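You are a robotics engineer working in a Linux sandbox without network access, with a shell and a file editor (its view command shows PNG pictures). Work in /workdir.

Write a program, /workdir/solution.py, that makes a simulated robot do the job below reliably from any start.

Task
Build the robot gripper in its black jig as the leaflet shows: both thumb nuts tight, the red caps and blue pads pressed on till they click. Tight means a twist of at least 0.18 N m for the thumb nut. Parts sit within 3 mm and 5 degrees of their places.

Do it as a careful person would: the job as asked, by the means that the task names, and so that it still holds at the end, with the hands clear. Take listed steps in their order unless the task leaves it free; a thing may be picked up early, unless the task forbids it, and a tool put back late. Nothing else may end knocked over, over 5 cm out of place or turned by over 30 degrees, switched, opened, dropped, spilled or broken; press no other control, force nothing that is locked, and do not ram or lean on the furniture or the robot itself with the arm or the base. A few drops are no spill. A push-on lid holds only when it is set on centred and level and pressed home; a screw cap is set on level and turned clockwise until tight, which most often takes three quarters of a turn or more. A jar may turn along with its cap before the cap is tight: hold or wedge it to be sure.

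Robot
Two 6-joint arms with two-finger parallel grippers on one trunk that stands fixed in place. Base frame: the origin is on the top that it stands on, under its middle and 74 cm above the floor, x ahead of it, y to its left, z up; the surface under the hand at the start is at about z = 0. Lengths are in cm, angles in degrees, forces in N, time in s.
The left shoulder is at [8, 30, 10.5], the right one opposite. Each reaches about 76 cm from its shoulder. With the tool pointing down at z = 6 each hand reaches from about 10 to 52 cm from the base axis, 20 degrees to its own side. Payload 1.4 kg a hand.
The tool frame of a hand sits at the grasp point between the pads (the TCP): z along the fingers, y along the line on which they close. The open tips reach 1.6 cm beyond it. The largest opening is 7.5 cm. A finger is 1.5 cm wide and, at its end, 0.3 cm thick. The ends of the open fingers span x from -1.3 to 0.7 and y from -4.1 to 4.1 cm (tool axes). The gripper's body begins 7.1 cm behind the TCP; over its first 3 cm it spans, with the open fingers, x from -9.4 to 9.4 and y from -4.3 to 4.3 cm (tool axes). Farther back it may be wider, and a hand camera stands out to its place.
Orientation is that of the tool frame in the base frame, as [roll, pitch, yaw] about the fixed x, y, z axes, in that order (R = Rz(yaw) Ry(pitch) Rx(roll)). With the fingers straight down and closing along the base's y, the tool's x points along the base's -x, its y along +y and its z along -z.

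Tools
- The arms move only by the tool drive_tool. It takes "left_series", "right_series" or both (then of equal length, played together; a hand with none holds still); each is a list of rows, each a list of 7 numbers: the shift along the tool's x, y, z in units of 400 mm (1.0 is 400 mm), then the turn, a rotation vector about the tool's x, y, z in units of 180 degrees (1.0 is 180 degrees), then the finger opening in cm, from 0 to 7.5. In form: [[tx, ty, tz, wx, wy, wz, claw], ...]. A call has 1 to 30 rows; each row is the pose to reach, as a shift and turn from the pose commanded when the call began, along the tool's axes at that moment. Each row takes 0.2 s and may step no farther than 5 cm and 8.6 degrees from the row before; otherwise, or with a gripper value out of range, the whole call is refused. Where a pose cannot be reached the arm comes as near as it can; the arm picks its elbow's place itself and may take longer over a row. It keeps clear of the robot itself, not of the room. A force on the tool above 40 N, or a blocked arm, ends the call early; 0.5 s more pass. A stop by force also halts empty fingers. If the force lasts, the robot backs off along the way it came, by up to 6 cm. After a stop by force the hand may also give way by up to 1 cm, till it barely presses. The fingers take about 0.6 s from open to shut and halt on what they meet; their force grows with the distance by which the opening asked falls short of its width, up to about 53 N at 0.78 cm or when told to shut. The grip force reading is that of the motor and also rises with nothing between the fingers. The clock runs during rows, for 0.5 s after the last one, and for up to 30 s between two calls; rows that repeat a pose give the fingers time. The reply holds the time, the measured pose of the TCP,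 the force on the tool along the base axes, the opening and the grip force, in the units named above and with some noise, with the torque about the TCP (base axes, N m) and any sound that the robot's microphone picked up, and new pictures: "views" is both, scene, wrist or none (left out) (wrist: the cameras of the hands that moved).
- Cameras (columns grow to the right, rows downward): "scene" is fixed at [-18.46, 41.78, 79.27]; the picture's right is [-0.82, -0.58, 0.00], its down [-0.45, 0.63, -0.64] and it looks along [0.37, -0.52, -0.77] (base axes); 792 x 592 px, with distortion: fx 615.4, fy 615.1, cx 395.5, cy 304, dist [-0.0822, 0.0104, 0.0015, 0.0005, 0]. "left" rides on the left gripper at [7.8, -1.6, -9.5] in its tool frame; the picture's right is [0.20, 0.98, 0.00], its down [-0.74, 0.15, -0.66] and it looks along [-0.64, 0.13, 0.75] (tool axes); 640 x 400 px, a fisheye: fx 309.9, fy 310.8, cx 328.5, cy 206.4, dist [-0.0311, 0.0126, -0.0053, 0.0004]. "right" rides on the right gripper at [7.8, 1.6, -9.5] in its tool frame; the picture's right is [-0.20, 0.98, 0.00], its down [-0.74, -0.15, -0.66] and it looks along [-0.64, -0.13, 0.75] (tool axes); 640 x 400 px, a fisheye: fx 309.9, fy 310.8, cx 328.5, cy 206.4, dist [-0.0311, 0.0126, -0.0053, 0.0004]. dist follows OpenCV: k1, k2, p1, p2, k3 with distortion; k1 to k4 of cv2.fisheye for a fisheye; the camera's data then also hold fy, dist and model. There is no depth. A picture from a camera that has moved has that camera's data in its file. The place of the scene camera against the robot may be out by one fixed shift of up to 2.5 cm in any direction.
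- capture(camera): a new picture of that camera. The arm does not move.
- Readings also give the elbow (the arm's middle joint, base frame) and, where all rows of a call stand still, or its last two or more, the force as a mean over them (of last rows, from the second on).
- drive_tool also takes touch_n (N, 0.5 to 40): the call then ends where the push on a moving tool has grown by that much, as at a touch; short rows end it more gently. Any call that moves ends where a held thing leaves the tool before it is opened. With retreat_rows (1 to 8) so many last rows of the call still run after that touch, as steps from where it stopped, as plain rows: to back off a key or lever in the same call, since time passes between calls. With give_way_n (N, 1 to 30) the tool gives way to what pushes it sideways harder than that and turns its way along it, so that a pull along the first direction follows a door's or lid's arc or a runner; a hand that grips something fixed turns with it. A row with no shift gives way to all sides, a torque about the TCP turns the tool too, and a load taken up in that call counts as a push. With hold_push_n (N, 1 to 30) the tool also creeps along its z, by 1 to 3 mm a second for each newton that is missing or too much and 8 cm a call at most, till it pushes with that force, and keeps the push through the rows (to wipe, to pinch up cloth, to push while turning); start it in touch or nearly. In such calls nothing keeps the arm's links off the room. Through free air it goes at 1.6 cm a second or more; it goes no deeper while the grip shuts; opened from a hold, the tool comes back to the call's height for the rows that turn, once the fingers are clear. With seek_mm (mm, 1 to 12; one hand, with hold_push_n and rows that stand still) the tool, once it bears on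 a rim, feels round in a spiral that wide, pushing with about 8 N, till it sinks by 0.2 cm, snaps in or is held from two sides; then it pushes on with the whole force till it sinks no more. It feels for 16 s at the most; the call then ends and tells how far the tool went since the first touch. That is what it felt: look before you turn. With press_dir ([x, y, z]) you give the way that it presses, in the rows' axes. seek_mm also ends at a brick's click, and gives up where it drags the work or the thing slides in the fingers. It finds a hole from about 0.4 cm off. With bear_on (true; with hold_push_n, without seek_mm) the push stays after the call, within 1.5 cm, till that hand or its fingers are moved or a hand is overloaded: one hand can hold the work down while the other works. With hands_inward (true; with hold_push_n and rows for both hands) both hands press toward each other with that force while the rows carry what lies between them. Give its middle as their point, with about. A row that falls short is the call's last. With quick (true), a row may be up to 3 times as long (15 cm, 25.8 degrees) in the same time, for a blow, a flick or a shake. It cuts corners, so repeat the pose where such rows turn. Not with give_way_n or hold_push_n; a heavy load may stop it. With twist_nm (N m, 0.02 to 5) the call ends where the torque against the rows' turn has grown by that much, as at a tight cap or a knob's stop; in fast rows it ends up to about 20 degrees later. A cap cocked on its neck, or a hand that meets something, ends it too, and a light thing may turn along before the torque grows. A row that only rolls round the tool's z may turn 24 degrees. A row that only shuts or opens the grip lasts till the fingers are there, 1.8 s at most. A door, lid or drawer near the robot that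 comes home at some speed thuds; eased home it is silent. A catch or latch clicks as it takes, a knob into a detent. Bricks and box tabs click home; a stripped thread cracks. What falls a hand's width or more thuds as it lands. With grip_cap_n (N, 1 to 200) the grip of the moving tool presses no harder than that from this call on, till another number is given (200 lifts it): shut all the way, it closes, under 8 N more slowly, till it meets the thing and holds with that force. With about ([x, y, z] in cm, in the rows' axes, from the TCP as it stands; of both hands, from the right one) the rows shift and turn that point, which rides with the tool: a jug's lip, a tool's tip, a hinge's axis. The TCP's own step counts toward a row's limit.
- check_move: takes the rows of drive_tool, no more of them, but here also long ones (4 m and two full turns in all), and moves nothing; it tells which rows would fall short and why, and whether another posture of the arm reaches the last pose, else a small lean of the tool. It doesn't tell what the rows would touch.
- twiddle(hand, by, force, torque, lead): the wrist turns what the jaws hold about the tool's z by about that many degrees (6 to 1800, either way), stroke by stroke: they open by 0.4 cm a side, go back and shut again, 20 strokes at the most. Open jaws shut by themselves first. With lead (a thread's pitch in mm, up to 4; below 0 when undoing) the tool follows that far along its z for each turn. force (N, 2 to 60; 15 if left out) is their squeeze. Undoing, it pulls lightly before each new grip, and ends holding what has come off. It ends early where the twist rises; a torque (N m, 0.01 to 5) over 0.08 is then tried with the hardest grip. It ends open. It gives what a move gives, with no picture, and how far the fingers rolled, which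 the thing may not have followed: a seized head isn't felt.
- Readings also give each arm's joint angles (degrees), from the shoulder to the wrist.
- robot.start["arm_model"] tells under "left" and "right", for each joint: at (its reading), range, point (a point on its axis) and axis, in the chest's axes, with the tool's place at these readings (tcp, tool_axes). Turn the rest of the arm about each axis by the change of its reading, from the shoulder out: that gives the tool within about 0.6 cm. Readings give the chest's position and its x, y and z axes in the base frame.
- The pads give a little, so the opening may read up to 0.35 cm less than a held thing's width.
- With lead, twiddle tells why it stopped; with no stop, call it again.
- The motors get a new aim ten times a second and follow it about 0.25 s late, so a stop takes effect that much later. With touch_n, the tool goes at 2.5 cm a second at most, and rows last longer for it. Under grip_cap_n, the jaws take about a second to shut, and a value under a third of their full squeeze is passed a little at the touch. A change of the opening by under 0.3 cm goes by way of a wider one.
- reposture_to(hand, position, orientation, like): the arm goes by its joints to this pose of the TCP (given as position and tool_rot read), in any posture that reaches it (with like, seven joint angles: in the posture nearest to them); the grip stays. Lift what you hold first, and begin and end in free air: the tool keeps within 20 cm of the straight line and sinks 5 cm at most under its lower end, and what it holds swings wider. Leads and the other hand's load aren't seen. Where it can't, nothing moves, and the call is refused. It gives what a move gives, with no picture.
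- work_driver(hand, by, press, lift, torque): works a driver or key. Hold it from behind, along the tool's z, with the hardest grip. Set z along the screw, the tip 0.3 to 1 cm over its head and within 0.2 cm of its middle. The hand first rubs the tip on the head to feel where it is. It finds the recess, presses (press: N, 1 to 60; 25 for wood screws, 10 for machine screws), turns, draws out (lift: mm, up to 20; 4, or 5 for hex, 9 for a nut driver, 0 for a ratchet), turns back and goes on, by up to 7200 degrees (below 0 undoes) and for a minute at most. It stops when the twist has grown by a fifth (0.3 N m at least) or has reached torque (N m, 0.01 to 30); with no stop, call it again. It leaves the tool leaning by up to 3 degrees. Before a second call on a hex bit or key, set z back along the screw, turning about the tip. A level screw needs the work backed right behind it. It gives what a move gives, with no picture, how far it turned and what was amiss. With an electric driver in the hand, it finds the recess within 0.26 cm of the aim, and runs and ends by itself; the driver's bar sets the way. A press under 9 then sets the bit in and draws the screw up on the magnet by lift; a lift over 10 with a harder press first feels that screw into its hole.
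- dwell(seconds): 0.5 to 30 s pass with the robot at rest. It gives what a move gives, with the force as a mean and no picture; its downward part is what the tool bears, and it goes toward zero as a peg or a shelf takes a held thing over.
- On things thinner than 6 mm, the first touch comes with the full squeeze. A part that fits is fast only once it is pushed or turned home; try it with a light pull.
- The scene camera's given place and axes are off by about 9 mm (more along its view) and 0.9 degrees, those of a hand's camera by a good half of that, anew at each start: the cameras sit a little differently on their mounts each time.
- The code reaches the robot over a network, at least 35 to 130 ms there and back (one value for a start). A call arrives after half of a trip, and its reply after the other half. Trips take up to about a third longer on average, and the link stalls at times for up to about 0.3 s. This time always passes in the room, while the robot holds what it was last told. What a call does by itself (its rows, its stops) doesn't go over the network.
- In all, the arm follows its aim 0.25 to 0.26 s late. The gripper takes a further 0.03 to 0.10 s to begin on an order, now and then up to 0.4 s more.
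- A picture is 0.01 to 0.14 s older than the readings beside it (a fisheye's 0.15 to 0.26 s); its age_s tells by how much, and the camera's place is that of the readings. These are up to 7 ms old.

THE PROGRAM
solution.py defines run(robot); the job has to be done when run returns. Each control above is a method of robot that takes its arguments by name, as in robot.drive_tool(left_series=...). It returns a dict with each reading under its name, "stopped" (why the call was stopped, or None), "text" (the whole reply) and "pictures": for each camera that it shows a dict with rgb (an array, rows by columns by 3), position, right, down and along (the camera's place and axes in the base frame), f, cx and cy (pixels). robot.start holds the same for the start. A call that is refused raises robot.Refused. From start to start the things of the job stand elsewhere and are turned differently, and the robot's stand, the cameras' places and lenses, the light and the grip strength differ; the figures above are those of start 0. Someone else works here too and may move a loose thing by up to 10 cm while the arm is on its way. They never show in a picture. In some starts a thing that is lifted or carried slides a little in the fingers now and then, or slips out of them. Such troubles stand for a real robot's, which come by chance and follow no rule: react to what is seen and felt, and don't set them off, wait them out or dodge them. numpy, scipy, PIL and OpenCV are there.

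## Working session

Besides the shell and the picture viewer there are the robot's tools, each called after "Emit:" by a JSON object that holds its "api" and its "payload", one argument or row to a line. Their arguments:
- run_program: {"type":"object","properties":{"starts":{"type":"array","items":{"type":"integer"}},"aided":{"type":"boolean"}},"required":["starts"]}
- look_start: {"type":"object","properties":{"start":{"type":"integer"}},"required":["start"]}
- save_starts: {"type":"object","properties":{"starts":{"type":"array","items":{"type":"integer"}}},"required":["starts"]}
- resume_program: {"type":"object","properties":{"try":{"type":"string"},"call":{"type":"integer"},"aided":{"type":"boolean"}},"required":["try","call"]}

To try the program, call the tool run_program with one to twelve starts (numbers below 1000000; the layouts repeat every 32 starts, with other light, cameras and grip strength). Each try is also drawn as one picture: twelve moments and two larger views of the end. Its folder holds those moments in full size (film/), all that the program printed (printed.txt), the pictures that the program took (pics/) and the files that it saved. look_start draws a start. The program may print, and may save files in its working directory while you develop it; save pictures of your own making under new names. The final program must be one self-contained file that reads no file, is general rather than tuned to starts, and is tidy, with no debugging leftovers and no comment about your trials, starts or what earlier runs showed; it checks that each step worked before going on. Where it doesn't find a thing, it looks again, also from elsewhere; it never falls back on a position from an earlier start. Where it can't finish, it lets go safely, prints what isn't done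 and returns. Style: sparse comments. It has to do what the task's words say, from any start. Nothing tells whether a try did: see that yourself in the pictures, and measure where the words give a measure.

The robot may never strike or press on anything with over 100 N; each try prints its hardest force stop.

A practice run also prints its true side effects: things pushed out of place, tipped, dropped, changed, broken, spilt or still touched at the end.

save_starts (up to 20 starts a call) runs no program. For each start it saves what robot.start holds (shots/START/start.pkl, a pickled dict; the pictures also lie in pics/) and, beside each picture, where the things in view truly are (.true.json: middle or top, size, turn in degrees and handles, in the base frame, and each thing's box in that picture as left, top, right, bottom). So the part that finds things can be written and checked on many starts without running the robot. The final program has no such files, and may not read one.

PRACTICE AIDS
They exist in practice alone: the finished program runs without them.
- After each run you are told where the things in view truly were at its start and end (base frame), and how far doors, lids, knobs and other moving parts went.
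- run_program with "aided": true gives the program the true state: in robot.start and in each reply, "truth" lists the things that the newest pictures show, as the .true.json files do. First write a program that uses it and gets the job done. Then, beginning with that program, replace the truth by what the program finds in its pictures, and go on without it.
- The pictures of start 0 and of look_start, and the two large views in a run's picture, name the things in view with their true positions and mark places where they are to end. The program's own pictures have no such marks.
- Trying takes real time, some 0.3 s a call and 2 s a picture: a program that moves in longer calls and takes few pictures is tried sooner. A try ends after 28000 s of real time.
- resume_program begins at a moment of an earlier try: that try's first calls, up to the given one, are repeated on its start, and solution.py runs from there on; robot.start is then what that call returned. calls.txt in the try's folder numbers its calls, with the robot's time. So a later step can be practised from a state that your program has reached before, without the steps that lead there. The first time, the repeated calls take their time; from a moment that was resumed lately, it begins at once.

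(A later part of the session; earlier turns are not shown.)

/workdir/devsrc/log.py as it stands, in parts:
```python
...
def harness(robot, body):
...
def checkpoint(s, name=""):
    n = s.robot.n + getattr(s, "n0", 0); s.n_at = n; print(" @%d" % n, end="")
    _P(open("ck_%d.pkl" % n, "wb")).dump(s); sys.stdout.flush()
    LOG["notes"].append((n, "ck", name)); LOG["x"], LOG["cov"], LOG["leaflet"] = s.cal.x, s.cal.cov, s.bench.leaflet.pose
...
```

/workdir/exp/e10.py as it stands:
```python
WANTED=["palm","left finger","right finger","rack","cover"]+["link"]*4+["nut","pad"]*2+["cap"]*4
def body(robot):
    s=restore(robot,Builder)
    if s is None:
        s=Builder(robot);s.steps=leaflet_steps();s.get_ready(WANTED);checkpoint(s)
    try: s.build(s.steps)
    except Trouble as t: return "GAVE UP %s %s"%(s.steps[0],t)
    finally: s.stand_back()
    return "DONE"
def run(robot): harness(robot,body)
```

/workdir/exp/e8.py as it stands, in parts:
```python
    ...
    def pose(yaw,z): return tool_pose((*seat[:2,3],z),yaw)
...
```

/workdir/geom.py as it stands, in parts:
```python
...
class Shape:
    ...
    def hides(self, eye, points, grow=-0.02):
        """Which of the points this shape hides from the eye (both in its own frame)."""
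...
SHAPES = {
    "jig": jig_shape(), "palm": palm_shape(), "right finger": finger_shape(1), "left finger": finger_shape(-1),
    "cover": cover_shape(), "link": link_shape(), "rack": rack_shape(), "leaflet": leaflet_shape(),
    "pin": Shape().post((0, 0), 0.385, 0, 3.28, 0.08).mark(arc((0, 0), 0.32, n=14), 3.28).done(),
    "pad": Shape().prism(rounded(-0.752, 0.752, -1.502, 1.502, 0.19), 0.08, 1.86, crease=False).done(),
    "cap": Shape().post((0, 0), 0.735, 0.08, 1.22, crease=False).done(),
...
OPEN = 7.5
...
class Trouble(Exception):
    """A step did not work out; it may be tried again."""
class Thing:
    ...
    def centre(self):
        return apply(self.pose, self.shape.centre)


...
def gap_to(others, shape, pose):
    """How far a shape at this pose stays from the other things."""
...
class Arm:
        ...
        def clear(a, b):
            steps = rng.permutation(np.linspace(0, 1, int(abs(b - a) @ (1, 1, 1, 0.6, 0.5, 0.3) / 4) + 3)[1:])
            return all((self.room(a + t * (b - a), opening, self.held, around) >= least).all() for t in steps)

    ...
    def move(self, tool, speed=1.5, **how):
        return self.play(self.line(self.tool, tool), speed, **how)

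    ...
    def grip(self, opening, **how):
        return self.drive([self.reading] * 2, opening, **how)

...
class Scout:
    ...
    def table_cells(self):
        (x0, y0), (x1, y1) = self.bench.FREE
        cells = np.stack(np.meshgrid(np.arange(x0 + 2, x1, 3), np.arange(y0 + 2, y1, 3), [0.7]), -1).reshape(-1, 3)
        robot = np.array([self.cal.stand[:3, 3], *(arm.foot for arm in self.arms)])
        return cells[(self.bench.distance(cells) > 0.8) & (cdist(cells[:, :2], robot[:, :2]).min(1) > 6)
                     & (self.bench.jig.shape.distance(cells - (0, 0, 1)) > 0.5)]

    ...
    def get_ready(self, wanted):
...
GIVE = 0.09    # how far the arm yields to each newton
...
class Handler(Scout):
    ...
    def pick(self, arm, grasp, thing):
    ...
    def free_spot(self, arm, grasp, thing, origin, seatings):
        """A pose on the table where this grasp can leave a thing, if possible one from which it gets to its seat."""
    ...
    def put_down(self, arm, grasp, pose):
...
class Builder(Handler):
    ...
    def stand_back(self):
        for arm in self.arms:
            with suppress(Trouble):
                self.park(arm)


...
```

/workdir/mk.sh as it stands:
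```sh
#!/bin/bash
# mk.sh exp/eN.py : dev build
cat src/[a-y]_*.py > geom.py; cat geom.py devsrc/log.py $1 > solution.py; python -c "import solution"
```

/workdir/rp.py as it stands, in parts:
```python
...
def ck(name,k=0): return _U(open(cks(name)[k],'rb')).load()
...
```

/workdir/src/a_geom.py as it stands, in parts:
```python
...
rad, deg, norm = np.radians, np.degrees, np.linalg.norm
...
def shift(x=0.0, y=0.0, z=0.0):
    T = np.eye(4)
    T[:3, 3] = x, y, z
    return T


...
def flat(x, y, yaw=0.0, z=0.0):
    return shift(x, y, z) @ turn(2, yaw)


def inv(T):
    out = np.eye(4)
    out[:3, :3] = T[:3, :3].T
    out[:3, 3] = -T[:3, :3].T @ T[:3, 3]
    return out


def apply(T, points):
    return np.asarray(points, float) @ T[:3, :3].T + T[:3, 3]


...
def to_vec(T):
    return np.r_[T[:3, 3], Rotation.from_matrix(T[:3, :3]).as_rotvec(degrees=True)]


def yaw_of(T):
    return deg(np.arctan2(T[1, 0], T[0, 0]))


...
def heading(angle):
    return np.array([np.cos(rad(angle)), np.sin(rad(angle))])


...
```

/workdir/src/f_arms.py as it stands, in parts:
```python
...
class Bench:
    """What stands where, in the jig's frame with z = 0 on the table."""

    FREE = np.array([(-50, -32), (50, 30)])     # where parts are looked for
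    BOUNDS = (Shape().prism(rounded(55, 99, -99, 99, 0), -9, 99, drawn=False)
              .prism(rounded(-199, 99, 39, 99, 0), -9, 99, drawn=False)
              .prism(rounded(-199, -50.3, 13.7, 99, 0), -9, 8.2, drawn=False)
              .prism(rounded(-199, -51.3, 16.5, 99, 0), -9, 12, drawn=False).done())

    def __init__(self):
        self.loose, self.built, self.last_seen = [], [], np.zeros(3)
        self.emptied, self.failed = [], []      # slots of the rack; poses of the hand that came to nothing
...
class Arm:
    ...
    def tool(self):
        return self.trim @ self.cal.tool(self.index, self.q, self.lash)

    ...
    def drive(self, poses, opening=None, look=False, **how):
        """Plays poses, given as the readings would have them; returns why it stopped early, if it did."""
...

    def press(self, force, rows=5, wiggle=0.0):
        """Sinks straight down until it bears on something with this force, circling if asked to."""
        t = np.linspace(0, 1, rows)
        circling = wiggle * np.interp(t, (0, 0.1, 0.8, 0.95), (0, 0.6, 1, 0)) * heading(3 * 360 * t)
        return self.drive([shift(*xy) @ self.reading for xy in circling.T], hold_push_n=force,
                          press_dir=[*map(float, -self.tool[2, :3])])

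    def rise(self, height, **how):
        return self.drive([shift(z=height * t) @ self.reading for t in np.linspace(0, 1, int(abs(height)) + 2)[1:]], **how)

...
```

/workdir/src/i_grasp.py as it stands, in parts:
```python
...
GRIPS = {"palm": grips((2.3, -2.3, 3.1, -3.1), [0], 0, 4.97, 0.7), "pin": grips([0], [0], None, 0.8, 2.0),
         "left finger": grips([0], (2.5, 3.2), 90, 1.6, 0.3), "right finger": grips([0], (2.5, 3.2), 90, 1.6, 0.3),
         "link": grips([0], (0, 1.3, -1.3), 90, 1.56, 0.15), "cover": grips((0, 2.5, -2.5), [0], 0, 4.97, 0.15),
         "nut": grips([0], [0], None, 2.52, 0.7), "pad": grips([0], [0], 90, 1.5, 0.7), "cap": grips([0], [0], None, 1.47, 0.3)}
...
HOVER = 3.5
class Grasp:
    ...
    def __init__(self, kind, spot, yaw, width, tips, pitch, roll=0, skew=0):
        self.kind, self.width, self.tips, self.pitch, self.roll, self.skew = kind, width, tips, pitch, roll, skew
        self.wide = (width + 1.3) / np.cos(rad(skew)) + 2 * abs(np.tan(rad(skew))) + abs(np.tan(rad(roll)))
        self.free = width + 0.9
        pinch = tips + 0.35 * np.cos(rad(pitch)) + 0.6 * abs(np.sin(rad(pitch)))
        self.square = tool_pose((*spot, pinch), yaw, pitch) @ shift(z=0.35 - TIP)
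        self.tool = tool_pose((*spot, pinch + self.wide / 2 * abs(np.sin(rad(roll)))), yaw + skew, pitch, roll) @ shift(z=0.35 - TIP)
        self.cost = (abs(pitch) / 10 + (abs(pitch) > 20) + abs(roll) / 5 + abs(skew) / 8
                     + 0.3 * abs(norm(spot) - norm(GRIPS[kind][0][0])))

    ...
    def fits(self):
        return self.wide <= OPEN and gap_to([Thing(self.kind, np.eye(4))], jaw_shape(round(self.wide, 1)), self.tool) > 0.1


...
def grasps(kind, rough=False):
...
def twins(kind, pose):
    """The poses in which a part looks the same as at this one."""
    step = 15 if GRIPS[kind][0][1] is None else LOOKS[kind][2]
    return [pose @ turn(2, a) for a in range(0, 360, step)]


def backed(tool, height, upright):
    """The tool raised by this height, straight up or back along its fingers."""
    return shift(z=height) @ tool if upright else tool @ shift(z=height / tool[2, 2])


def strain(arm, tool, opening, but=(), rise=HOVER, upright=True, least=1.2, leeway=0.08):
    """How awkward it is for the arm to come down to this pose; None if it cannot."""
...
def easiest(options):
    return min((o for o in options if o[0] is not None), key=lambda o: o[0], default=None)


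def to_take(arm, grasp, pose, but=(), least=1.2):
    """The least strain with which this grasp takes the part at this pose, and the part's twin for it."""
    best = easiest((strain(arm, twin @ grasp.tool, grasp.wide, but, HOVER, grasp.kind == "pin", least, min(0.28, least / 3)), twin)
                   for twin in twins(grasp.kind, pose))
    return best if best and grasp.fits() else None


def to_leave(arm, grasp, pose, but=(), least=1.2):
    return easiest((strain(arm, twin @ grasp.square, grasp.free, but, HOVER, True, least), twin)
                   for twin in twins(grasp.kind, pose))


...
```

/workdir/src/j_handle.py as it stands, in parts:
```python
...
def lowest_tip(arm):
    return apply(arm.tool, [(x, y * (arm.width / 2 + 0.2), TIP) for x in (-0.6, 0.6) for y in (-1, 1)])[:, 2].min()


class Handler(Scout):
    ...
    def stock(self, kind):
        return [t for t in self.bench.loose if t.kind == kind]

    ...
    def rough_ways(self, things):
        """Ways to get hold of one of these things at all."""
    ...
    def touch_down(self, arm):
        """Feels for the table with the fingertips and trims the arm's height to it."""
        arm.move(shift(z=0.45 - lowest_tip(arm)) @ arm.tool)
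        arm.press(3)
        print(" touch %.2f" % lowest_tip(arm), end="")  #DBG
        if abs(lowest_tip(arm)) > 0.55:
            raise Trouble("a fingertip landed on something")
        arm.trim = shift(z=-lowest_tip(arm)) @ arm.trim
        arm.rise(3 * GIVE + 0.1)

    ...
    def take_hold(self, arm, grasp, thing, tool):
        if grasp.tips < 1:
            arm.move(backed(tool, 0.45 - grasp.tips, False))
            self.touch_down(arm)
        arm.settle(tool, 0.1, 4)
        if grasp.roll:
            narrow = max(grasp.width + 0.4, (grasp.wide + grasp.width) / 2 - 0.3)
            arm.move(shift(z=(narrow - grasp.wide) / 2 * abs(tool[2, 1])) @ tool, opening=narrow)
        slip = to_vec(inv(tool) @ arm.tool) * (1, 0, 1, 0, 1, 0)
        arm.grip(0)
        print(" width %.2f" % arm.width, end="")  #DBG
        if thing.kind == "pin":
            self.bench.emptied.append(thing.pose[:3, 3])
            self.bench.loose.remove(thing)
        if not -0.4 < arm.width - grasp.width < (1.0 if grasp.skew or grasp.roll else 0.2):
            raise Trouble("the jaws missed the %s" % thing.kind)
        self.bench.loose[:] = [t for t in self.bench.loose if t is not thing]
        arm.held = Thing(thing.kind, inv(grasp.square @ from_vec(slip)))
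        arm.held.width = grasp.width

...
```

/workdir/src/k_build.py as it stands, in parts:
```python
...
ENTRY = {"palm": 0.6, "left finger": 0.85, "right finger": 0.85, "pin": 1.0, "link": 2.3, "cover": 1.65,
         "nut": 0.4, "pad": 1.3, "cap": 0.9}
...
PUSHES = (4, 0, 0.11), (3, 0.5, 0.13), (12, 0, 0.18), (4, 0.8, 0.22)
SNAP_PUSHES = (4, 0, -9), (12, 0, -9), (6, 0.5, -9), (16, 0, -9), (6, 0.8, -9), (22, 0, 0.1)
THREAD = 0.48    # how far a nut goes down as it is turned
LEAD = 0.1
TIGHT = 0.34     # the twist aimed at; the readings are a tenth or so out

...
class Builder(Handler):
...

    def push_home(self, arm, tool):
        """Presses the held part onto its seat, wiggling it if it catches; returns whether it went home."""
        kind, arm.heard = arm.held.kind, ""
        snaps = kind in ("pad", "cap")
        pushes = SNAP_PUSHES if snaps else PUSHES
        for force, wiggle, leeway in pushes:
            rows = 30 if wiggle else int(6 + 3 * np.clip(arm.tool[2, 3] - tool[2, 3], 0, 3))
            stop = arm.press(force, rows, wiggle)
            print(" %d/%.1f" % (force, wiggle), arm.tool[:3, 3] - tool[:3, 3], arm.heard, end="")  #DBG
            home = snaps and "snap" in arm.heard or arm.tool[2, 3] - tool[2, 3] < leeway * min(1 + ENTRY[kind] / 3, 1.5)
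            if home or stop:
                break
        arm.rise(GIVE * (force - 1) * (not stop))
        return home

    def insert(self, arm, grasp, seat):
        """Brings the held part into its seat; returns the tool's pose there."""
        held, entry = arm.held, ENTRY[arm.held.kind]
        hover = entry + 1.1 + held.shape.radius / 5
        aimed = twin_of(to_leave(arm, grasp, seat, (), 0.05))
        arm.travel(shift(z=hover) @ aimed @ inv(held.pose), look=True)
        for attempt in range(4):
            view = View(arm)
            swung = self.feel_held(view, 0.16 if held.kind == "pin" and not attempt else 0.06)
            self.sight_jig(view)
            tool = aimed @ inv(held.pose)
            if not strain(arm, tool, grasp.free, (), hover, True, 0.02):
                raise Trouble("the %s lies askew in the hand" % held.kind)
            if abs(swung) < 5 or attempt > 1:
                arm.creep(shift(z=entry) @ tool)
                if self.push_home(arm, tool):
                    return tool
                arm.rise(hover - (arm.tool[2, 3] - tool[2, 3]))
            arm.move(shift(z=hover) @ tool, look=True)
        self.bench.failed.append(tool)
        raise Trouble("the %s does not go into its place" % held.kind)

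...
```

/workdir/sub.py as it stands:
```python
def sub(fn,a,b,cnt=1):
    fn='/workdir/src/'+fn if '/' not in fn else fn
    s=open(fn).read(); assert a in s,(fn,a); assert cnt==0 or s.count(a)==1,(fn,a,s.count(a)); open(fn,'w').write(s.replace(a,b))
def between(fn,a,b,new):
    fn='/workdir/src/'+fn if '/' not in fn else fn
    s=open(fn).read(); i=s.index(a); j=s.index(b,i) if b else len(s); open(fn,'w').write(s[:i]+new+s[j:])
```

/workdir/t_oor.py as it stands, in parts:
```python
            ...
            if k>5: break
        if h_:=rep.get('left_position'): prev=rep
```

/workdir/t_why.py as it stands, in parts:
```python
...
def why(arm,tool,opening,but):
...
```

View /workdir/v/a.png

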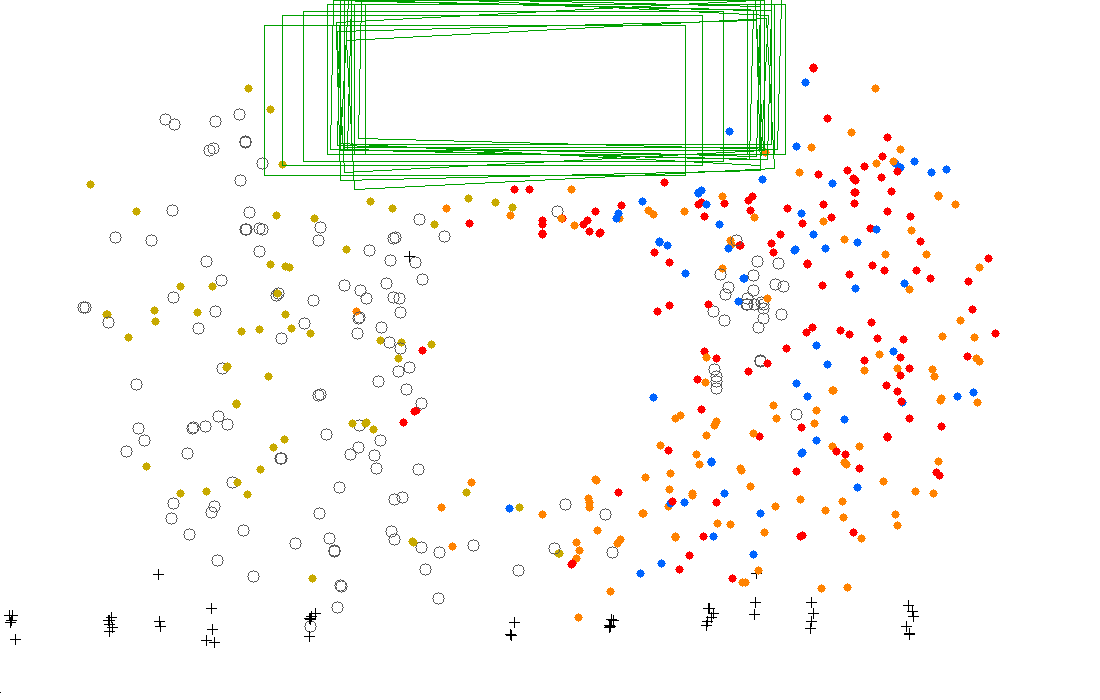

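```bash
cd /workdir; grep -h "^pad\|^cap" runs/01[78]_*/dbg.txt | grep "6/0.5" | sed 's/  */ /g; s/\[ /[/g' | cut -c1-700; echo; grep -h "^pad" runs/01[78]_*/dbg.txt | grep -o "4/0.0.*check[^@]*" | sed 's/  */ /g; s/\[ /[/g' | grep -v 6/0.5 | cut -c1-170
```

```text
cap right p30 r0 s0 w1.5 [33. 19.] seen 0.74 0.83 touch 0.11 width 1.38 held 0.77 0.84 [0.15 0.07 -6.72] jig 0.81 held 0.84 0.84 [0.02 -0. -0.04] jig 0.82 creep [0.05 0.05 0.11] 4/0.0 [0.09 0.03 0.6 ] 12/0.0 [0.06 -0.06 -0.08] 6/0.5 [0.02 -0.06 -0.12] heard: snap jig 0.84 check 0.78 0.78 28 [-0.01 -0.03 -0.08] @679
cap right p22 r0 s0 w1.5 [30. 8.] seen 0.75 0.84 touch 0.03 width 1.37 held 0.84 0.85 [0. -0.01 -0.11] jig 0.85 creep [0.08 0.15 0.17] creep [-0.07 -0.02 0.1 ] 4/0.0 [-0.09 -0.07 0.92] 12/0.0 [-0.09 -0.24 0.08] 6/0.5 [0. -0.24 -0.04] heard: snap jig 0.85 check 0.80 0.80 28 [0.11 -0.01 -0.03] @744
pad right p30 r0 s0 w1.5 [39. 18.] seen 0.75 0.84 touch -0.03 width 1.40 held 0.83 0.85 [0.06 -0.05 -0.95] jig 0.85 creep [-0.03 0.03 0.22] 4/0.0 [-0.05 0.11 1.43] 12/0.0 [-0.02 0.26 1.41] 6/0.5 [-0.03 0.6 1.42] 16/0.0 [-0.03 0.79 1.35] 6/0.8 [-0.04 1.11 1.43] 22/0.0 [-0.06 1.41 1.27] held 0.83 0.84 [-0. -0.02 0.25] jig 0.85 creep [-0.05 0.01 0.14] 4/0.0 [-0.07 0.23 1.4 ] 12/0.0 [-0.12 0.42 1.27] 6/0.5 [-0.05 0.63 1.31] 16/0.0 [-0.07 0.76 1.26] 6/0.8 [-0.14 0.99 1.31] 22/0.0 [-0.15 1.2 1.17] held 0.83 0.84 [-0.01 0.01 0.65] jig 0.85 creep [0.05 0.09 0.2 ] creep [0.04 0.03 0.33] 4/0.0 [0.03 0. 0.06] heard: snap jig 0.85 check 0.83 0.83 35 [0.06 0.08 0.54] @560
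pad right p8 r0 s0 w1.5 [11. -21.] seen 0.75 0.84 touch -0.03 width 1.42 held 0.81 0.84 [-0.06 -0.04 -0.13] jig 0.85 creep [0.03 0.05 0.26] 4/0.0 [-0.07 0.19 1.41] 12/0.0 [-0.07 0.17 1.27] 6/0.5 [-0.09 0.17 1.22] 16/0.0 [-0.13 0.2 1.11] 6/0.8 [-0.11 0.31 1.2 ] 22/0.0 [-0.16 0.29 1.06] held 0.84 0.84 [0. -0.01 -0.03] jig 0.85 creep [-0.08 -0.04 0.15] creep [0.08 -0.03 0.1 ] 4/0.0 [0.11 0.01 0.03] heard: snap jig 0.85 check 0.84 0.84 40 [0.04 0.01 0.03] @624

4/0.0 [-0.01 -0.05 0.04] heard: snap jig 0.85 check 0.80 0.81 40 [-0.06 -0.01 0.33] 
4/0.0 [-0. -0.02 0.08] heard: snap jig 0.85 check 0.82 0.84 40 [0.03 0.01 0.52] 
4/0.0 [0.04 0.01 0.03] heard: snap jig 0.85 check 0.83 0.83 40 [-0. 0.03 0.1 ] 
4/0.0 [-0.01 -0. 0.28] 12/0.0 [-0. -0.08 0. ] heard: snap jig 0.83 check 0.82 0.82 40 [0.02 0.04 0.76] 
4/0.0 [0. 0. 0.2] 12/0.0 [0.03 -0.07 0.02] heard: snap jig 0.85 check 0.79 0.79 41 [0.06 0.04 -0.1 ] 
4/0.0 [0.01 0.02 -0.02] heard: snap jig 0.84 check 0.67 0.74 40 [0.03 0.02 -0.65] 
4/0.0 [-0.04 -0.03 -0.05] heard: snap jig 0.83 check 0.82 0.81 41 [0.04 -0. -0.35] 
4/0.0 [0.04 -0.09 -0.03] heard: snap jig 0.82 check 0.79 0.78 40 [0.07 -0.02 -0.19] 
4/0.0 [0.04 -0.03 0.03] heard: snap jig 0.85 check 0.84 0.84 40 [0.04 -0.02 0.47] 
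4/0.0 [0.02 -0.05 0.03] heard: snap jig 0.85 check 0.83 0.84 40 [-0.01 -0. 0.17] 
4/0.0 [-0.04 0.02 0.03] heard: snap jig 0.75 check 0.79 0.79 41 [-0.06 -0. -0.23] 
4/0.0 [0.09 -0.04 0.04] heard: snap jig 0.72 check 0.82 0.83 47 [0.08 -0.03 -0.32] 
4/0.0 [-0.04 -0.01 0.01] heard: snap jig 0.82 check 0.81 0.81 41 [0.03 -0.02 0.45] 
4/0.0 [-0.05 -0.03 -0.01] heard: snap jig 0.84 check 0.83 0.82 40 [0.04 0.03 -0.04] 
4/0.0 [0.03 -0.07 0.26] 12/0.0 [0.05 -0.1 0.09] heard: snap jig 0.85 check 0.82 0.83 39 [0.01 0.03 0.38] 
4/0.0 [0.01 -0.05 0. ] heard: snap jig 0.85 check 0.78 0.80 37 [-0.03 0.06 0.23] 
4/0.0 [0.02 -0.04 0.05] heard: snap jig 0.85 check 0.84 0.84 38 [0. -0.03 0.26] 
4/0.0 [-0.02 0.01 0.17] heard: snap jig 0.84 check 0.81 0.83 37 [0.05 0.07 0.57] 
4/0.0 [0. -0.03 0.01] heard: snap jig 0.84 check 0.82 0.83 41 [0.06 -0.02 0.27] 
4/0.0 [-0.04 -0.06 0.03] heard: snap jig 0.84 check 0.83 0.84 40 [-0.02 -0.02 -0.14] 
4/0.0 [-0.03 -0.03 0.02] heard: snap jig 0.85 check 0.82 0.82 41 [0.01 -0. -0.1 ] 
4/0.0 [-0.02 0. -0.05] heard: snap jig 0.84 check 0.82 0.83 40 [0.01 -0.03 0.46] 
4/0.0 [0.02 -0.04 0.09] heard: snap jig 0.84 check 0.82 0.83 38 [0.07 0.08 0.62] 
4/0.0 [0.04 0. 0. ] heard: snap jig 0.85 check 0.83 0.83 42 [0.06 -0. -0.13] 
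4/0.0 [-0.03 0.02 -0.01] heard: snap jig 0.85 check 0.83 0.84 41 [0.04 0. -0.18] 
4/0.0 [-0.07 0.01 -0.02] heard: snap jig 0.85 check 0.84 0.84 40 [0.04 -0.03 -0.18] 
4/0.0 [0. 0.02 1.6 ] 12/0.0 [-0.04 -0.1 0.13] heard: snap jig 0.85 check 0.83 0.83 41 [0.04 -0.03 0.07] 
4/0.0 [0.04 0.04 -0.05] heard: snap jig 0.84 check 0.83 0.84 40 [0.02 0.03 0.38] 
4/0.0 [-0.01 0.02 -0.03] heard: snap jig 0.85 check 0.83 0.83 40 [0.01 -0.02 0.12] 
4/0.0 [-0. -0.03 0. ] heard: snap jig 0.84 check 0.82 0.82 41 [0.02 -0. 0.34] 
4/0.0 [-0.03 -0.02 0.05] heard: snap jig 0.85 check 0.71 0.72 41 [-0.05 0.03 -0.11] 
4/0.0 [0.03 -0.04 0.05] heard: snap jig 0.84 check 0.81 0.82 35 [0.03 0.08 0.37] 
```

```bash
cd /workdir; grep -h "3/0.5" runs/01[78]_*/dbg.txt | sed 's/  */ /g; s/\[ /[/g' | sed 's/seen.*creep//' | cut -c1-330; grep -c "creep" runs/01[78]_*/dbg.txt | awk -F: '{s+=$2} END {print s}'
```

```text
link right p0 r0 s0 w1.6 [-11. -16.]  [-0.03 -0.03 0.16] 4/0.0 [0.03 -0.09 0.26] 3/0.5 [0.02 -0.12 0.14] jig 0.85 check 0.83 0.83 92 [0.07 -0.08 -0.06] @221
right finger left p15 r0 s0 w1.6 [-21. 6.]  [0.06 -0.11 0.17] 4/0.0 [0.04 -0.06 0.06] jig 0.84 check 0.72 0.73 254 [-0.01 -0.03 0.02] @191
link right p8 r0 s0 w1.6 [33. 9.]  [-0.12 0.09 0.36] 4/0.0 [-0.04 -0.01 0.26] 3/0.5 [-0.03 0.03 0.18] jig 0.83 check 0.82 0.83 70 [-0. 0.06 -0.39] @421
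link right p22 r0 s0 w1.6 [25. 18.]  [-0.04 0.06 0.1 ] 4/0.0 [0.02 -0.03 1.81] 3/0.5 [0.05 -0.04 0. ] jig 0.81 check 0.82 0.82 69 [-0.01 0.03 0.13] @293
right finger left p0 r0 s0 w1.6 [-30. 12.]  [0.03 -0.06 0.17] 4/0.0 [0.01 0.01 0.2 ] 3/0.5 [0.03 0.03 0.18] 12/0.0 [0.03 0.05 0.15] jig 0.73 check 0.71 0.71 217 [-0.01 0.02 -0.47] @128
pin left p0 r0 s0 w0.8 [26. -3.]  [0.04 0.02 0.06] 4/0.0 [-0.02 -0.07 0.77] 3/0.5 [0.01 -0. -0.16] jig 0.83 check 0.74 0.75 25 [0.06 0.05 0. ] @219
link right p0 r0 s0 w1.6 [28. -4.]  [-0.01 0.04 0.16] 4/0.0 [-0.09 -0.02 2.02] 3/0.5 [0.05 0.04 -0.08] jig 0.80 check 0.80 0.81 84 [0.02 0.03 -0.41] @241
link right p15 r0 s0 w1.6 [41. 15.]  [0.04 -0. 0.07] 4/0.0 [0.1 -0.03 0.05] jig 0.84 check 0.82 0.83 78 [0.09 0.04 0.1 ] @280
link left p0 r0 s0 w1.6 [14. -15.]  [-0.03 -0. 0.15] 4/0.0 [0.09 -0.01 2.18] 3/0.5 [0.02 -0.07 -0. ] jig 0.85 check 0.81 0.81 86 [0.03 -0.04 -0.25] @236
pin right p0 r0 s0 w0.8 [19. 9.]  [0.01 0. 0.11] 4/0.0 [0.04 0. 0.72] 3/0.5 [0.03 -0.03 -0.19] jig 0.85 check 0.69 0.71 26 [-0.1 0.05 -0.02] @160
link right p30 r0 s0 w1.6 [26. 20.]  [-0.02 0.07 0.09] 4/0.0 [-0.05 0.04 1.67] 3/0.5 [-0.08 0.07 0.01] jig 0.79 check 0.80 0.81 58 [-0.01 0.07 0.12] @276
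right finger right p0 r0 s0 w1.6 [-18. 0.]  [0.05 0.03 0.14] 4/0.0 [0.05 -0.03 0.24] 3/0.5 [0.12 -0.06 0.15] jig 0.84 check 0.65 0.68 264 [0.02 -0.02 0.51] @146
nut right p0 r0 s0 w2.5 [-14. -19.]  [-0.05 0.02 0.17] 4/0.0 [-0.03 0.01 0.13] 3/0.5 [-0.03 -0.04 0.14] jig 0.84 check 0.75 0.76 51 [0.01 0.04 0.03] @468
palm right p8 r0 s0 w5.0 [-12. -22.]  [0.02 0. 0.21] 4/0.0 [-0.02 -0.02 0.44] 3/0.5 [0.1 0.02 0.13] jig 0.84 check 0.68 0.68 285 [0.04 0.04 -0.58] @55
nut left p15 r0 s0 w2.5 [-26. 2.]  [0.04 0.05 0.19] 4/0.0 [-0.03 0.01 0.43] 3/0.5 [0.01 -0.13 0.08] jig 0.83 check 0.79 0.80 50 [0.04 0.05 0.11] @391
palm left p15 r0 s0 w5.0 [-34. 20.]  [-0.01 0.06 0.22] 4/0.0 [0.07 0.09 0.5 ] 3/0.5 [-0.07 0.06 -0.11] jig 0.79 check 0.68 0.68 277 [0.01 0.06 0.11] @54
nut left p15 r0 s0 w2.5 [-40. 4.]  [-0.02 0.04 0.41] 4/0.0 [-0.09 -0.01 0.16] 3/0.5 [-0.09 -0.01 0.13] jig 0.84 check 0.82 0.83 50 [0.07 -0.02 0. ] @522
pin right p0 r0 s0 w0.8 [23. -6.]  [0.02 -0.04 0.16] 4/0.0 [-0.08 0.06 -0.09] jig 0.84 check 0.62 0.66 27 [-0.1 0.01 -0.01] @157
353
```

```bash
cd /workdir; grep -h "LOST" runs/01*/dbg.txt | cut -c1-200; grep -c LOST runs/01*/dbg.txt | grep -v ":0"; grep -H "r-\?[12]0\|s-\?[13][38]" runs/01[78]_*/dbg.txt | sed 's/  */ /g; s/\[ /[/g' | cut -c6-200; grep -A3 "link right p8 r10 s-33 w1.6 \[ 2" runs/018_start22/dbg.txt | cut -c1-300
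```

```text
   [LOST [ -2.9  -16.36   0.  ] 12.769506736859178 0.0 ] TROUBLE the palm slipped out of the hand
   [LOST [-22.02  10.53   0.  ] 5.80816862811264 0.0 ] TROUBLE the left finger slipped out of the hand
   [LOST [-22.14  11.87   0.  ] 7.668591834532765 0.0 ] TROUBLE the left finger slipped out of the hand
   [LOST [-46.96   6.18   0.  ] 5.454814184639529 0.0 ] TROUBLE the cover slipped out of the hand
runs/016_start10/dbg.txt:1
runs/017_start1/dbg.txt:2
runs/018_start10/dbg.txt:1
018_start10/dbg.txt:link left p8 r10 s0 w1.6 [39. 15.] seen 0.65 0.74 touch -0.00 width 1.51
018_start10/dbg.txt:cover left p-8 r0 s18 w5.0 [-46. 4.] TROUBLE no clear way for the left arm
018_start10/dbg.txt:cover left p22 r0 s18 w5.0 [-46. 4.] seen 0.68 0.76 touch 0.00 width 4.94
018_start13/dbg.txt:cap right p0 r20 s0 w1.5 [26. 28.] TROUBLE the cap is not where it was
018_start13/dbg.txt:cap right p8 r20 s0 w1.5 [26. 28.] TROUBLE the cap is not where it was
018_start13/dbg.txt:cap right p30 r20 s0 w1.5 [26. 28.] seen 0.75 0.84 touch 0.04 width 0.00 TROUBLE the jaws missed the cap
018_start13/dbg.txt:cap right p15 r20 s0 w1.5 [26. 28.] TROUBLE the cap is not where it was TROUBLE no cap is to be found TROUBLE no cap is to be found TROUBLE no cap is to be found TROUBLE no ca
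018_start17/dbg.txt:link right p0 r0 s18 w1.6 [4. -16.] seen 0.70 0.78 touch -0.01 width 1.51
018_start18/dbg.txt:cap right p-15 r10 s0 w1.5 [13. -22.] seen 0.65 0.73 touch 0.05 width 1.40
018_start19/dbg.txt:cap right p-8 r10 s0 w1.5 [2. -21.] seen 0.71 0.80
018_start22/dbg.txt:link right p8 r10 s-33 w1.6 [3. 12.] seen 0.71 0.81 touch -0.06 width 0.00 TROUBLE the jaws missed the link
018_start22/dbg.txt:link right p8 r10 s-33 w1.6 [2. 12.] seen 0.52 0.82 TROUBLE there is no room for the hand
018_start22/dbg.txt:link right p8 r10 s-33 w1.6 [2. 12.] seen 0.71 0.79 touch -0.04 width 1.58
018_start26/dbg.txt:link right p0 r10 s0 w1.6 [7. -19.] seen 0.73 0.83 touch 0.04 width 1.51
link right p8 r10 s-33 w1.6 [ 2. 12.] seen 0.52 0.82 TROUBLE there is no room for the hand
link right p8 r10 s-33 w1.6 [ 2. 12.] seen 0.71 0.79 touch -0.04 width 1.58
  put down [-15.  -6.] held 0.19 0.37 [ 0.3   0.51 19.29]
link right p0 r0 s0 w1.6 [-15.  -6.] seen 0.68 0.77 touch 0.01 width 1.52 held 0.80 0.80 [ 0.04 -0.06 -0.42] jig 0.85 creep [-0.06  0.05  0.01] creep [ 0.01 -0.05  0.12] 4/0.0 [ 0.    0.02 -0.01]  jig 0.85 check 0.83 0.83 91 [ 0.01  0.01 -0.15]  @331
link right p0 r0 s0 w1.6 [32. -8.] seen 0.74 0.82 touch -0.02 width 1.52 held 0.79 0.79 [ 0.07 -0.03 -1.29] jig 0.85 creep [-0.06 -0.05 -0.19] creep [ 0.04 -0.05  0.17] 4/0.0 [0.01 0.02 0.03]  jig 0.85 check 0.83 0.84 86 [0.01 0.01 0.03]  @365
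```

```bash
cd /workdir; cat sub.py; python - <<'EOF'
from sub import *
sub('src/f_arms.py','FREE = np.array([(-50, -32), (50, 30)])','FREE = np.array([(-52, -32), (52, 37)])')
sub('src/f_arms.py','''    def press(self, force, rows=5, wiggle=0.0):
        """Sinks straight down until it bears on something with this force, circling if asked to."""
        t = np.linspace(0, 1, rows)
        circling = wiggle * np.interp(t, (0, 0.1, 0.8, 0.95), (0, 0.6, 1, 0)) * heading(3 * 360 * t)
        return self.drive([shift(*xy) @ self.reading for xy in circling.T], hold_push_n=force,''','''    def press(self, force, rows=5, wiggle=0.0, aside=(0, 0)):
        """Sinks straight down until it bears on something with this force, circling if asked to."""
        t = np.linspace(0, 1, rows)
        circling = wiggle * np.interp(t, (0, 0.1, 0.8, 0.95), (0, 0.6, 1, 0)) * heading(3 * 360 * t)
        return self.drive([shift(*xy + aside) @ self.reading for xy in circling.T], hold_push_n=force,''')
between('src/k_build.py','    def push_home(self, arm, tool):','    def insert(self','''    def push(self, arm, tool, pushes, enough=0.0):
        """Tries pushes in turn until the held part clicks or is low enough over its seat; returns whether it is."""
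        for count, (force, wiggle, leeway) in enumerate(pushes):
            off = arm.tool[:3, 3] - tool[:3, 3]
            stop = arm.press(force, 30 if wiggle else int(6 + 3 * np.clip(off[2], 0, 3)), wiggle, -off[:2] * (count > 0))
            print(" %d/%.1f" % (force, wiggle), arm.tool[:3, 3] - tool[:3, 3], arm.heard, end="")  #DBG
            arm.push = force * (not stop)
            if "snap" in arm.heard or arm.tool[2, 3] - tool[2, 3] < max(enough, leeway * min(1 + ENTRY[arm.held.kind] / 3, 1.5)):
                return True
            if stop:
                break
        return False

    def push_home(self, arm, tool):
        """Presses the held part onto its seat, wiggling it if it catches; returns whether it went home."""
        arm.heard = ""
        if arm.held.kind in ("pad", "cap"):
            entered = self.push(arm, tool, PUSHES, ENTRY[arm.held.kind] / 2)
            home = entered and ("snap" in arm.heard or self.push(arm, tool, SNAP_PUSHES, -9))
        else:
            home = self.push(arm, tool, PUSHES)
        arm.rise(GIVE * max(arm.push - 1, 0))
        return home

''')
sub('src/k_build.py','SNAP_PUSHES = (4, 0, -9), (12, 0, -9), (6, 0.5, -9), (16, 0, -9), (6, 0.8, -9), (22, 0, 0.1)','SNAP_PUSHES = (12, 0, -9), (6, 0.5, -9), (16, 0, -9), (6, 0.8, -9), (22, 0, 0.1)')
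sub('src/k_build.py','TIGHT = 0.34 ','TIGHT = 0.40 ')
EOF
sed -n '/def push(/,/def insert/p' src/k_build.py
```

```text
def sub(fn,a,b,cnt=1):
    fn='/workdir/src/'+fn if '/' not in fn else fn
    s=open(fn).read(); assert a in s,(fn,a); assert cnt==0 or s.count(a)==1,(fn,a,s.count(a)); open(fn,'w').write(s.replace(a,b))
def between(fn,a,b,new):
    fn='/workdir/src/'+fn if '/' not in fn else fn
    s=open(fn).read(); i=s.index(a); j=s.index(b,i) if b else len(s); open(fn,'w').write(s[:i]+new+s[j:])
    def push(self, arm, tool, pushes, enough=0.0):
        """Tries pushes in turn until the held part clicks or is low enough over its seat; returns whether it is."""
        for count, (force, wiggle, leeway) in enumerate(pushes):
            off = arm.tool[:3, 3] - tool[:3, 3]
            stop = arm.press(force, 30 if wiggle else int(6 + 3 * np.clip(off[2], 0, 3)), wiggle, -off[:2] * (count > 0))
            print(" %d/%.1f" % (force, wiggle), arm.tool[:3, 3] - tool[:3, 3], arm.heard, end="")  #DBG
            arm.push = force * (not stop)
            if "snap" in arm.heard or arm.tool[2, 3] - tool[2, 3] < max(enough, leeway * min(1 + ENTRY[arm.held.kind] / 3, 1.5)):
                return True
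            if stop:
                break
        return False

    def push_home(self, arm, tool):
        """Presses the held part onto its seat, wiggling it if it catches; returns whether it went home."""
        arm.heard = ""
        if arm.held.kind in ("pad", "cap"):
            entered = self.push(arm, tool, PUSHES, ENTRY[arm.held.kind] / 2)
            home = entered and ("snap" in arm.heard or self.push(arm, tool, SNAP_PUSHES, -9))
        else:
            home = self.push(arm, tool, PUSHES)
        arm.rise(GIVE * max(arm.push - 1, 0))
        return home

    def insert(self, arm, grasp, seat):
```

```bash
cd /workdir; python - <<'EOF'
from sub import *
between('src/k_build.py','    def push(self, arm, tool, pushes','    def insert(self','''    def push_home(self, arm, tool):
        """Presses the held part onto its seat, wiggling it if it catches; returns whether it went home."""
        kind, arm.heard, aside = arm.held.kind, "", (0, 0)
        for pushes in (START_PUSHES, SNAP_PUSHES) if kind in ("pad", "cap") else (PUSHES,):
            for force, wiggle, leeway in pushes:
                rows = 30 if wiggle else int(6 + 3 * np.clip(arm.tool[2, 3] - tool[2, 3], 0, 3))
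                stop = arm.press(force, rows, wiggle, aside)
                print(" %d/%.1f" % (force, wiggle), arm.tool[:3, 3] - tool[:3, 3], arm.heard, end="")  #DBG
                *aside, sunk = tool[:3, 3] - arm.tool[:3, 3]
                clicked = pushes is not PUSHES and "snap" in arm.heard
                home = clicked or -sunk < leeway * min(1 + ENTRY[kind] / 3, 1.5)
                if home or stop:
                    break
            if clicked or not home:
                break
        arm.rise(GIVE * (force - 1) * (not stop))
        return home

''')
sub('src/k_build.py','SNAP_PUSHES = (12','START_PUSHES = (4, 0, 0.45), (3, 0.5, 0.45), (9, 0, 0.45), (4, 0.8, 0.45)\nSNAP_PUSHES = (12')
# rolled grasps
sub('src/i_grasp.py','''        self.kind, self.width, self.tips, self.pitch, self.roll, self.skew = kind, width, tips, pitch, roll, skew
''','''        tips = 0.1 if roll and tips < 1 else tips
        self.kind, self.width, self.tips, self.pitch, self.roll, self.skew = kind, width, tips, pitch, roll, skew
''')
sub('src/i_grasp.py','''        return self.wide <= OPEN and gap_to(''','''        span = self.width / np.cos(rad(self.skew)) + 1.2 * abs(np.tan(rad(self.skew)))
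        upper = self.tips + span * abs(np.sin(rad(self.roll)))
        if self.roll and upper > min(SHAPES[self.kind].points[:, 2].max() - 0.3, self.tips + 0.9):
            return False
        return self.wide <= OPEN and gap_to(''')
sub('src/i_grasp.py','''def to_take(arm, grasp, pose, but=(), least=1.2):
    """The least strain with which this grasp takes the part at this pose, and the part's twin for it."""
    best = easiest((strain(arm, twin @ grasp.tool, grasp.wide, but, HOVER, grasp.kind == "pin", least, min(0.28, least / 3)), twin)
                   for twin in twins(grasp.kind, pose))
''','''def in_view(arm, tool, spot):
    """Whether the leaflet leaves the camera of the hovering hand a view of this spot."""
    leaflet = arm.bench.leaflet
    eye, spot = apply(inv(leaflet.pose), [(backed(tool, HOVER, False) @ arm.mount)[:3, 3], (*spot[:2], 1.5)])
    return not leaflet.shape.hides(eye, spot[None], 0.7)[0]


def to_take(arm, grasp, pose, but=(), least=1.2):
    """The least strain with which this grasp takes the part at this pose, and the part's twin for it."""
    best = easiest((strain(arm, twin @ grasp.tool, grasp.wide, but, HOVER, grasp.kind == "pin", least, min(0.28, least / 3)), twin)
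                   for twin in twins(grasp.kind, pose) if pose[1, 3] < 12 or in_view(arm, twin @ grasp.tool, pose[:3, 3]))
''')
sub('src/j_handle.py','''            arm.move(shift(z=(narrow - grasp.wide) / 2 * abs(tool[2, 1])) @ tool, opening=narrow)
        slip = to_vec(inv(tool) @ arm.tool) * (1, 0, 1, 0, 1, 0)
        arm.grip(0)
''','''            arm.move(shift(z=(narrow - grasp.wide) / 2 * abs(tool[2, 1])) @ tool, opening=narrow)
            if grasp.tips < 1:
                arm.press(2)
                arm.rise(GIVE)
        slip = to_vec(inv(tool) @ arm.tool) * (1, 0, not grasp.roll, 0, 1, 0)
        if grasp.roll or grasp.skew:
            arm.grip(0, grip_cap_n=8)
        arm.grip(0, grip_cap_n=200)
''')
sub('src/j_handle.py','''        arm.move(shift(z=0.45 - lowest_tip(arm)) @ arm.tool)
        arm.press(3)
''','''        if arm.move(shift(z=0.45 - lowest_tip(arm)) @ arm.tool) and lowest_tip(arm) > 1:
            raise Trouble("the hand cannot get down to the table")
        arm.press(3)
''')
EOF
./mk.sh exp/e10.py; cat > t_13.py <<'EOF'
from t_why import *
s=ck('018_start13',-1); s.__class__=Builder; s.bench.failed=[]
t=time.time()
for c,_,a,g,th in s.rough_ways(s.stock('cap'))[:10]:
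    b=to_take(a,g,th.pose,[th],0.1); print(round(c,1),a.name,g.pitch,g.roll,g.skew,round(yaw_of(b[1])),why(a,b[1]@g.tool,g.wide,[th]))
print(time.time()-t)
for k in GRIPS: print(k,sum(g.fits() for g in grasps(k,True)),Counter((g.width,g.roll,g.skew) for g in grasps(k,True) if g.fits() and g.pitch==0 and g.roll>=0 and g.skew>=0).keys())
EOF
python t_13.py
```

```text
10.6 right 15 20 0 60 (np.float64(101.02310989116671), 'leaf1.0/26')
11.5 right 22 20 0 75 (np.float64(101.0259579077981), 'leaf1.0/26')
11.7 right 30 20 0 90 (np.float64(101.32900939628834), 'leaf1.3/31')
12.3 right 37 20 0 90 (np.float64(101.32862240410824), 'leaf1.3/31')
0.49226832389831543
palm 256 dict_keys([(4.97, 0, 0), (4.97, 0, 18)])
pin 9 dict_keys([(0.8, 0, 0)])
left finger 2633 dict_keys([(1.6, 0, 0), (0.8, 0, 0), (0.5, 0, 0), (1.6, 10, 0), (0.8, 10, 0), (1.6, 0, 18), (0.5, 10, 0), (0.5, 0, 18), (1.6, 20, 0), (1.6, 0, 33), (0.8, 20, 0), (1.6, 10, 18), (0.5, 20, 0), (0.5, 0, 33), (0.5, 10, 18), (1.6, 10, 33), (1.6, 20, 18), (0.5, 10, 33), (0.5, 20, 18), (0.5, 20, 33)])
right finger 2633 dict_keys([(1.6, 0, 0), (0.8, 0, 0), (0.5, 0, 0), (1.6, 10, 0), (0.8, 10, 0), (1.6, 0, 18), (0.5, 10, 0), (0.5, 0, 18), (1.6, 20, 0), (1.6, 0, 33), (0.8, 20, 0), (1.6, 10, 18), (0.5, 20, 0), (0.5, 0, 33), (0.5, 10, 18), (1.6, 10, 33), (1.6, 20, 18), (0.5, 10, 33), (0.5, 20, 18), (0.5, 20, 33)])
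link 1350 dict_keys([(1.56, 0, 0), (1.56, 10, 0), (1.56, 0, 18), (1.56, 0, 33), (1.56, 10, 18), (1.56, 10, 33)])
cover 270 dict_keys([(4.97, 0, 0), (4.97, 0, 18)])
nut 54 dict_keys([(2.52, 0, 0), (2.52, 10, 0), (2.52, 20, 0)])
pad 918 dict_keys([(1.5, 0, 0), (3.0, 0, 0), (1.5, 10, 0), (3.0, 10, 0), (1.5, 0, 18), (3.0, 0, 18), (1.5, 20, 0), (1.5, 0, 33), (3.0, 0, 33), (1.5, 10, 18), (3.0, 10, 18), (1.5, 10, 33), (3.0, 10, 33), (1.5, 20, 18), (1.5, 20, 33)])
cap 45 dict_keys([(1.47, 0, 0), (1.47, 10, 0), (1.47, 20, 0)])
```

```bash
cd /workdir; python - <<'EOF'
from sub import *
sub('src/i_grasp.py','if pose[1, 3] < 12 or in_view','if in_view')
EOF
cat > exp/e12.py <<'EOF'
WANTED=["palm","left finger","right finger","rack","cover"]+["link"]*4+["nut","pad"]*2+["cap"]*4
def body(robot):
    s=Builder(robot);s.get_ready(WANTED);checkpoint(s)
    rng=np.random.default_rng(int(abs(robot.start['left_position'][0])*1000)); res=[]
    seatings=[(0,a,None) for a in s.arms]
    def one(arm,grasp,thing):
        try:
            s.pick(arm,grasp,thing)
            s.put_down(arm,grasp,s.free_spot(arm,grasp,thing,thing.centre*(1,.5,1),[])[1] if False else spot(arm,grasp,thing))
            res.append(1)
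        except Trouble as t:
            print(" TROUBLE",t,end=""); res.append(0)
            if arm.held: arm.held=None; arm.grip(7)
    def spot(arm,grasp,thing):
        cells=s.table_cells(); others=[t for t in s.bench.loose if t is not thing]+[s.bench.jig]
        for c in cells[np.argsort(norm(cells-thing.centre,axis=1))]:
            pose=flat(*c[:2],rng.uniform(0,360))@shift(*-thing.shape.centre[:2])
            if c[1]<14 and c[1]>-18 and gap_to(others,thing.shape,pose)>2.5 and (p:=to_leave(arm,grasp,pose,[thing])): return p[1]
    far=[t for t in s.bench.loose if t.centre[1]>24]
    for t in far:
        w=s.rough_ways([t])
        if w: one(*w[0][2:])
    for kind in ["cap","link","nut","pad","cap","link","left finger","cap","link","pad","nut","right finger","link","cap"]:
        s.bench.failed.clear()
        gs=[g for g in grasps(kind,True) if g.roll or abs(g.skew)>20]
        if "finger" in kind: gs=[g for g in gs if g.width>1 or rng.uniform()<.15]
        for k in rng.permutation(len(gs))[:150]:
            g=gs[k]
            if not g.fits() or not s.stock(kind): continue
            t=s.stock(kind)[rng.integers(len(s.stock(kind)))]; a=min(s.arms,key=lambda a:norm(a.foot-t.centre))
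            if to_take(a,g,t.pose,[t]): one(a,g,t); break
    s.stand_back()
    return str(res)
def run(robot): harness(robot,body)
EOF
./mk.sh exp/e12.py
```

```text
(no output)
```

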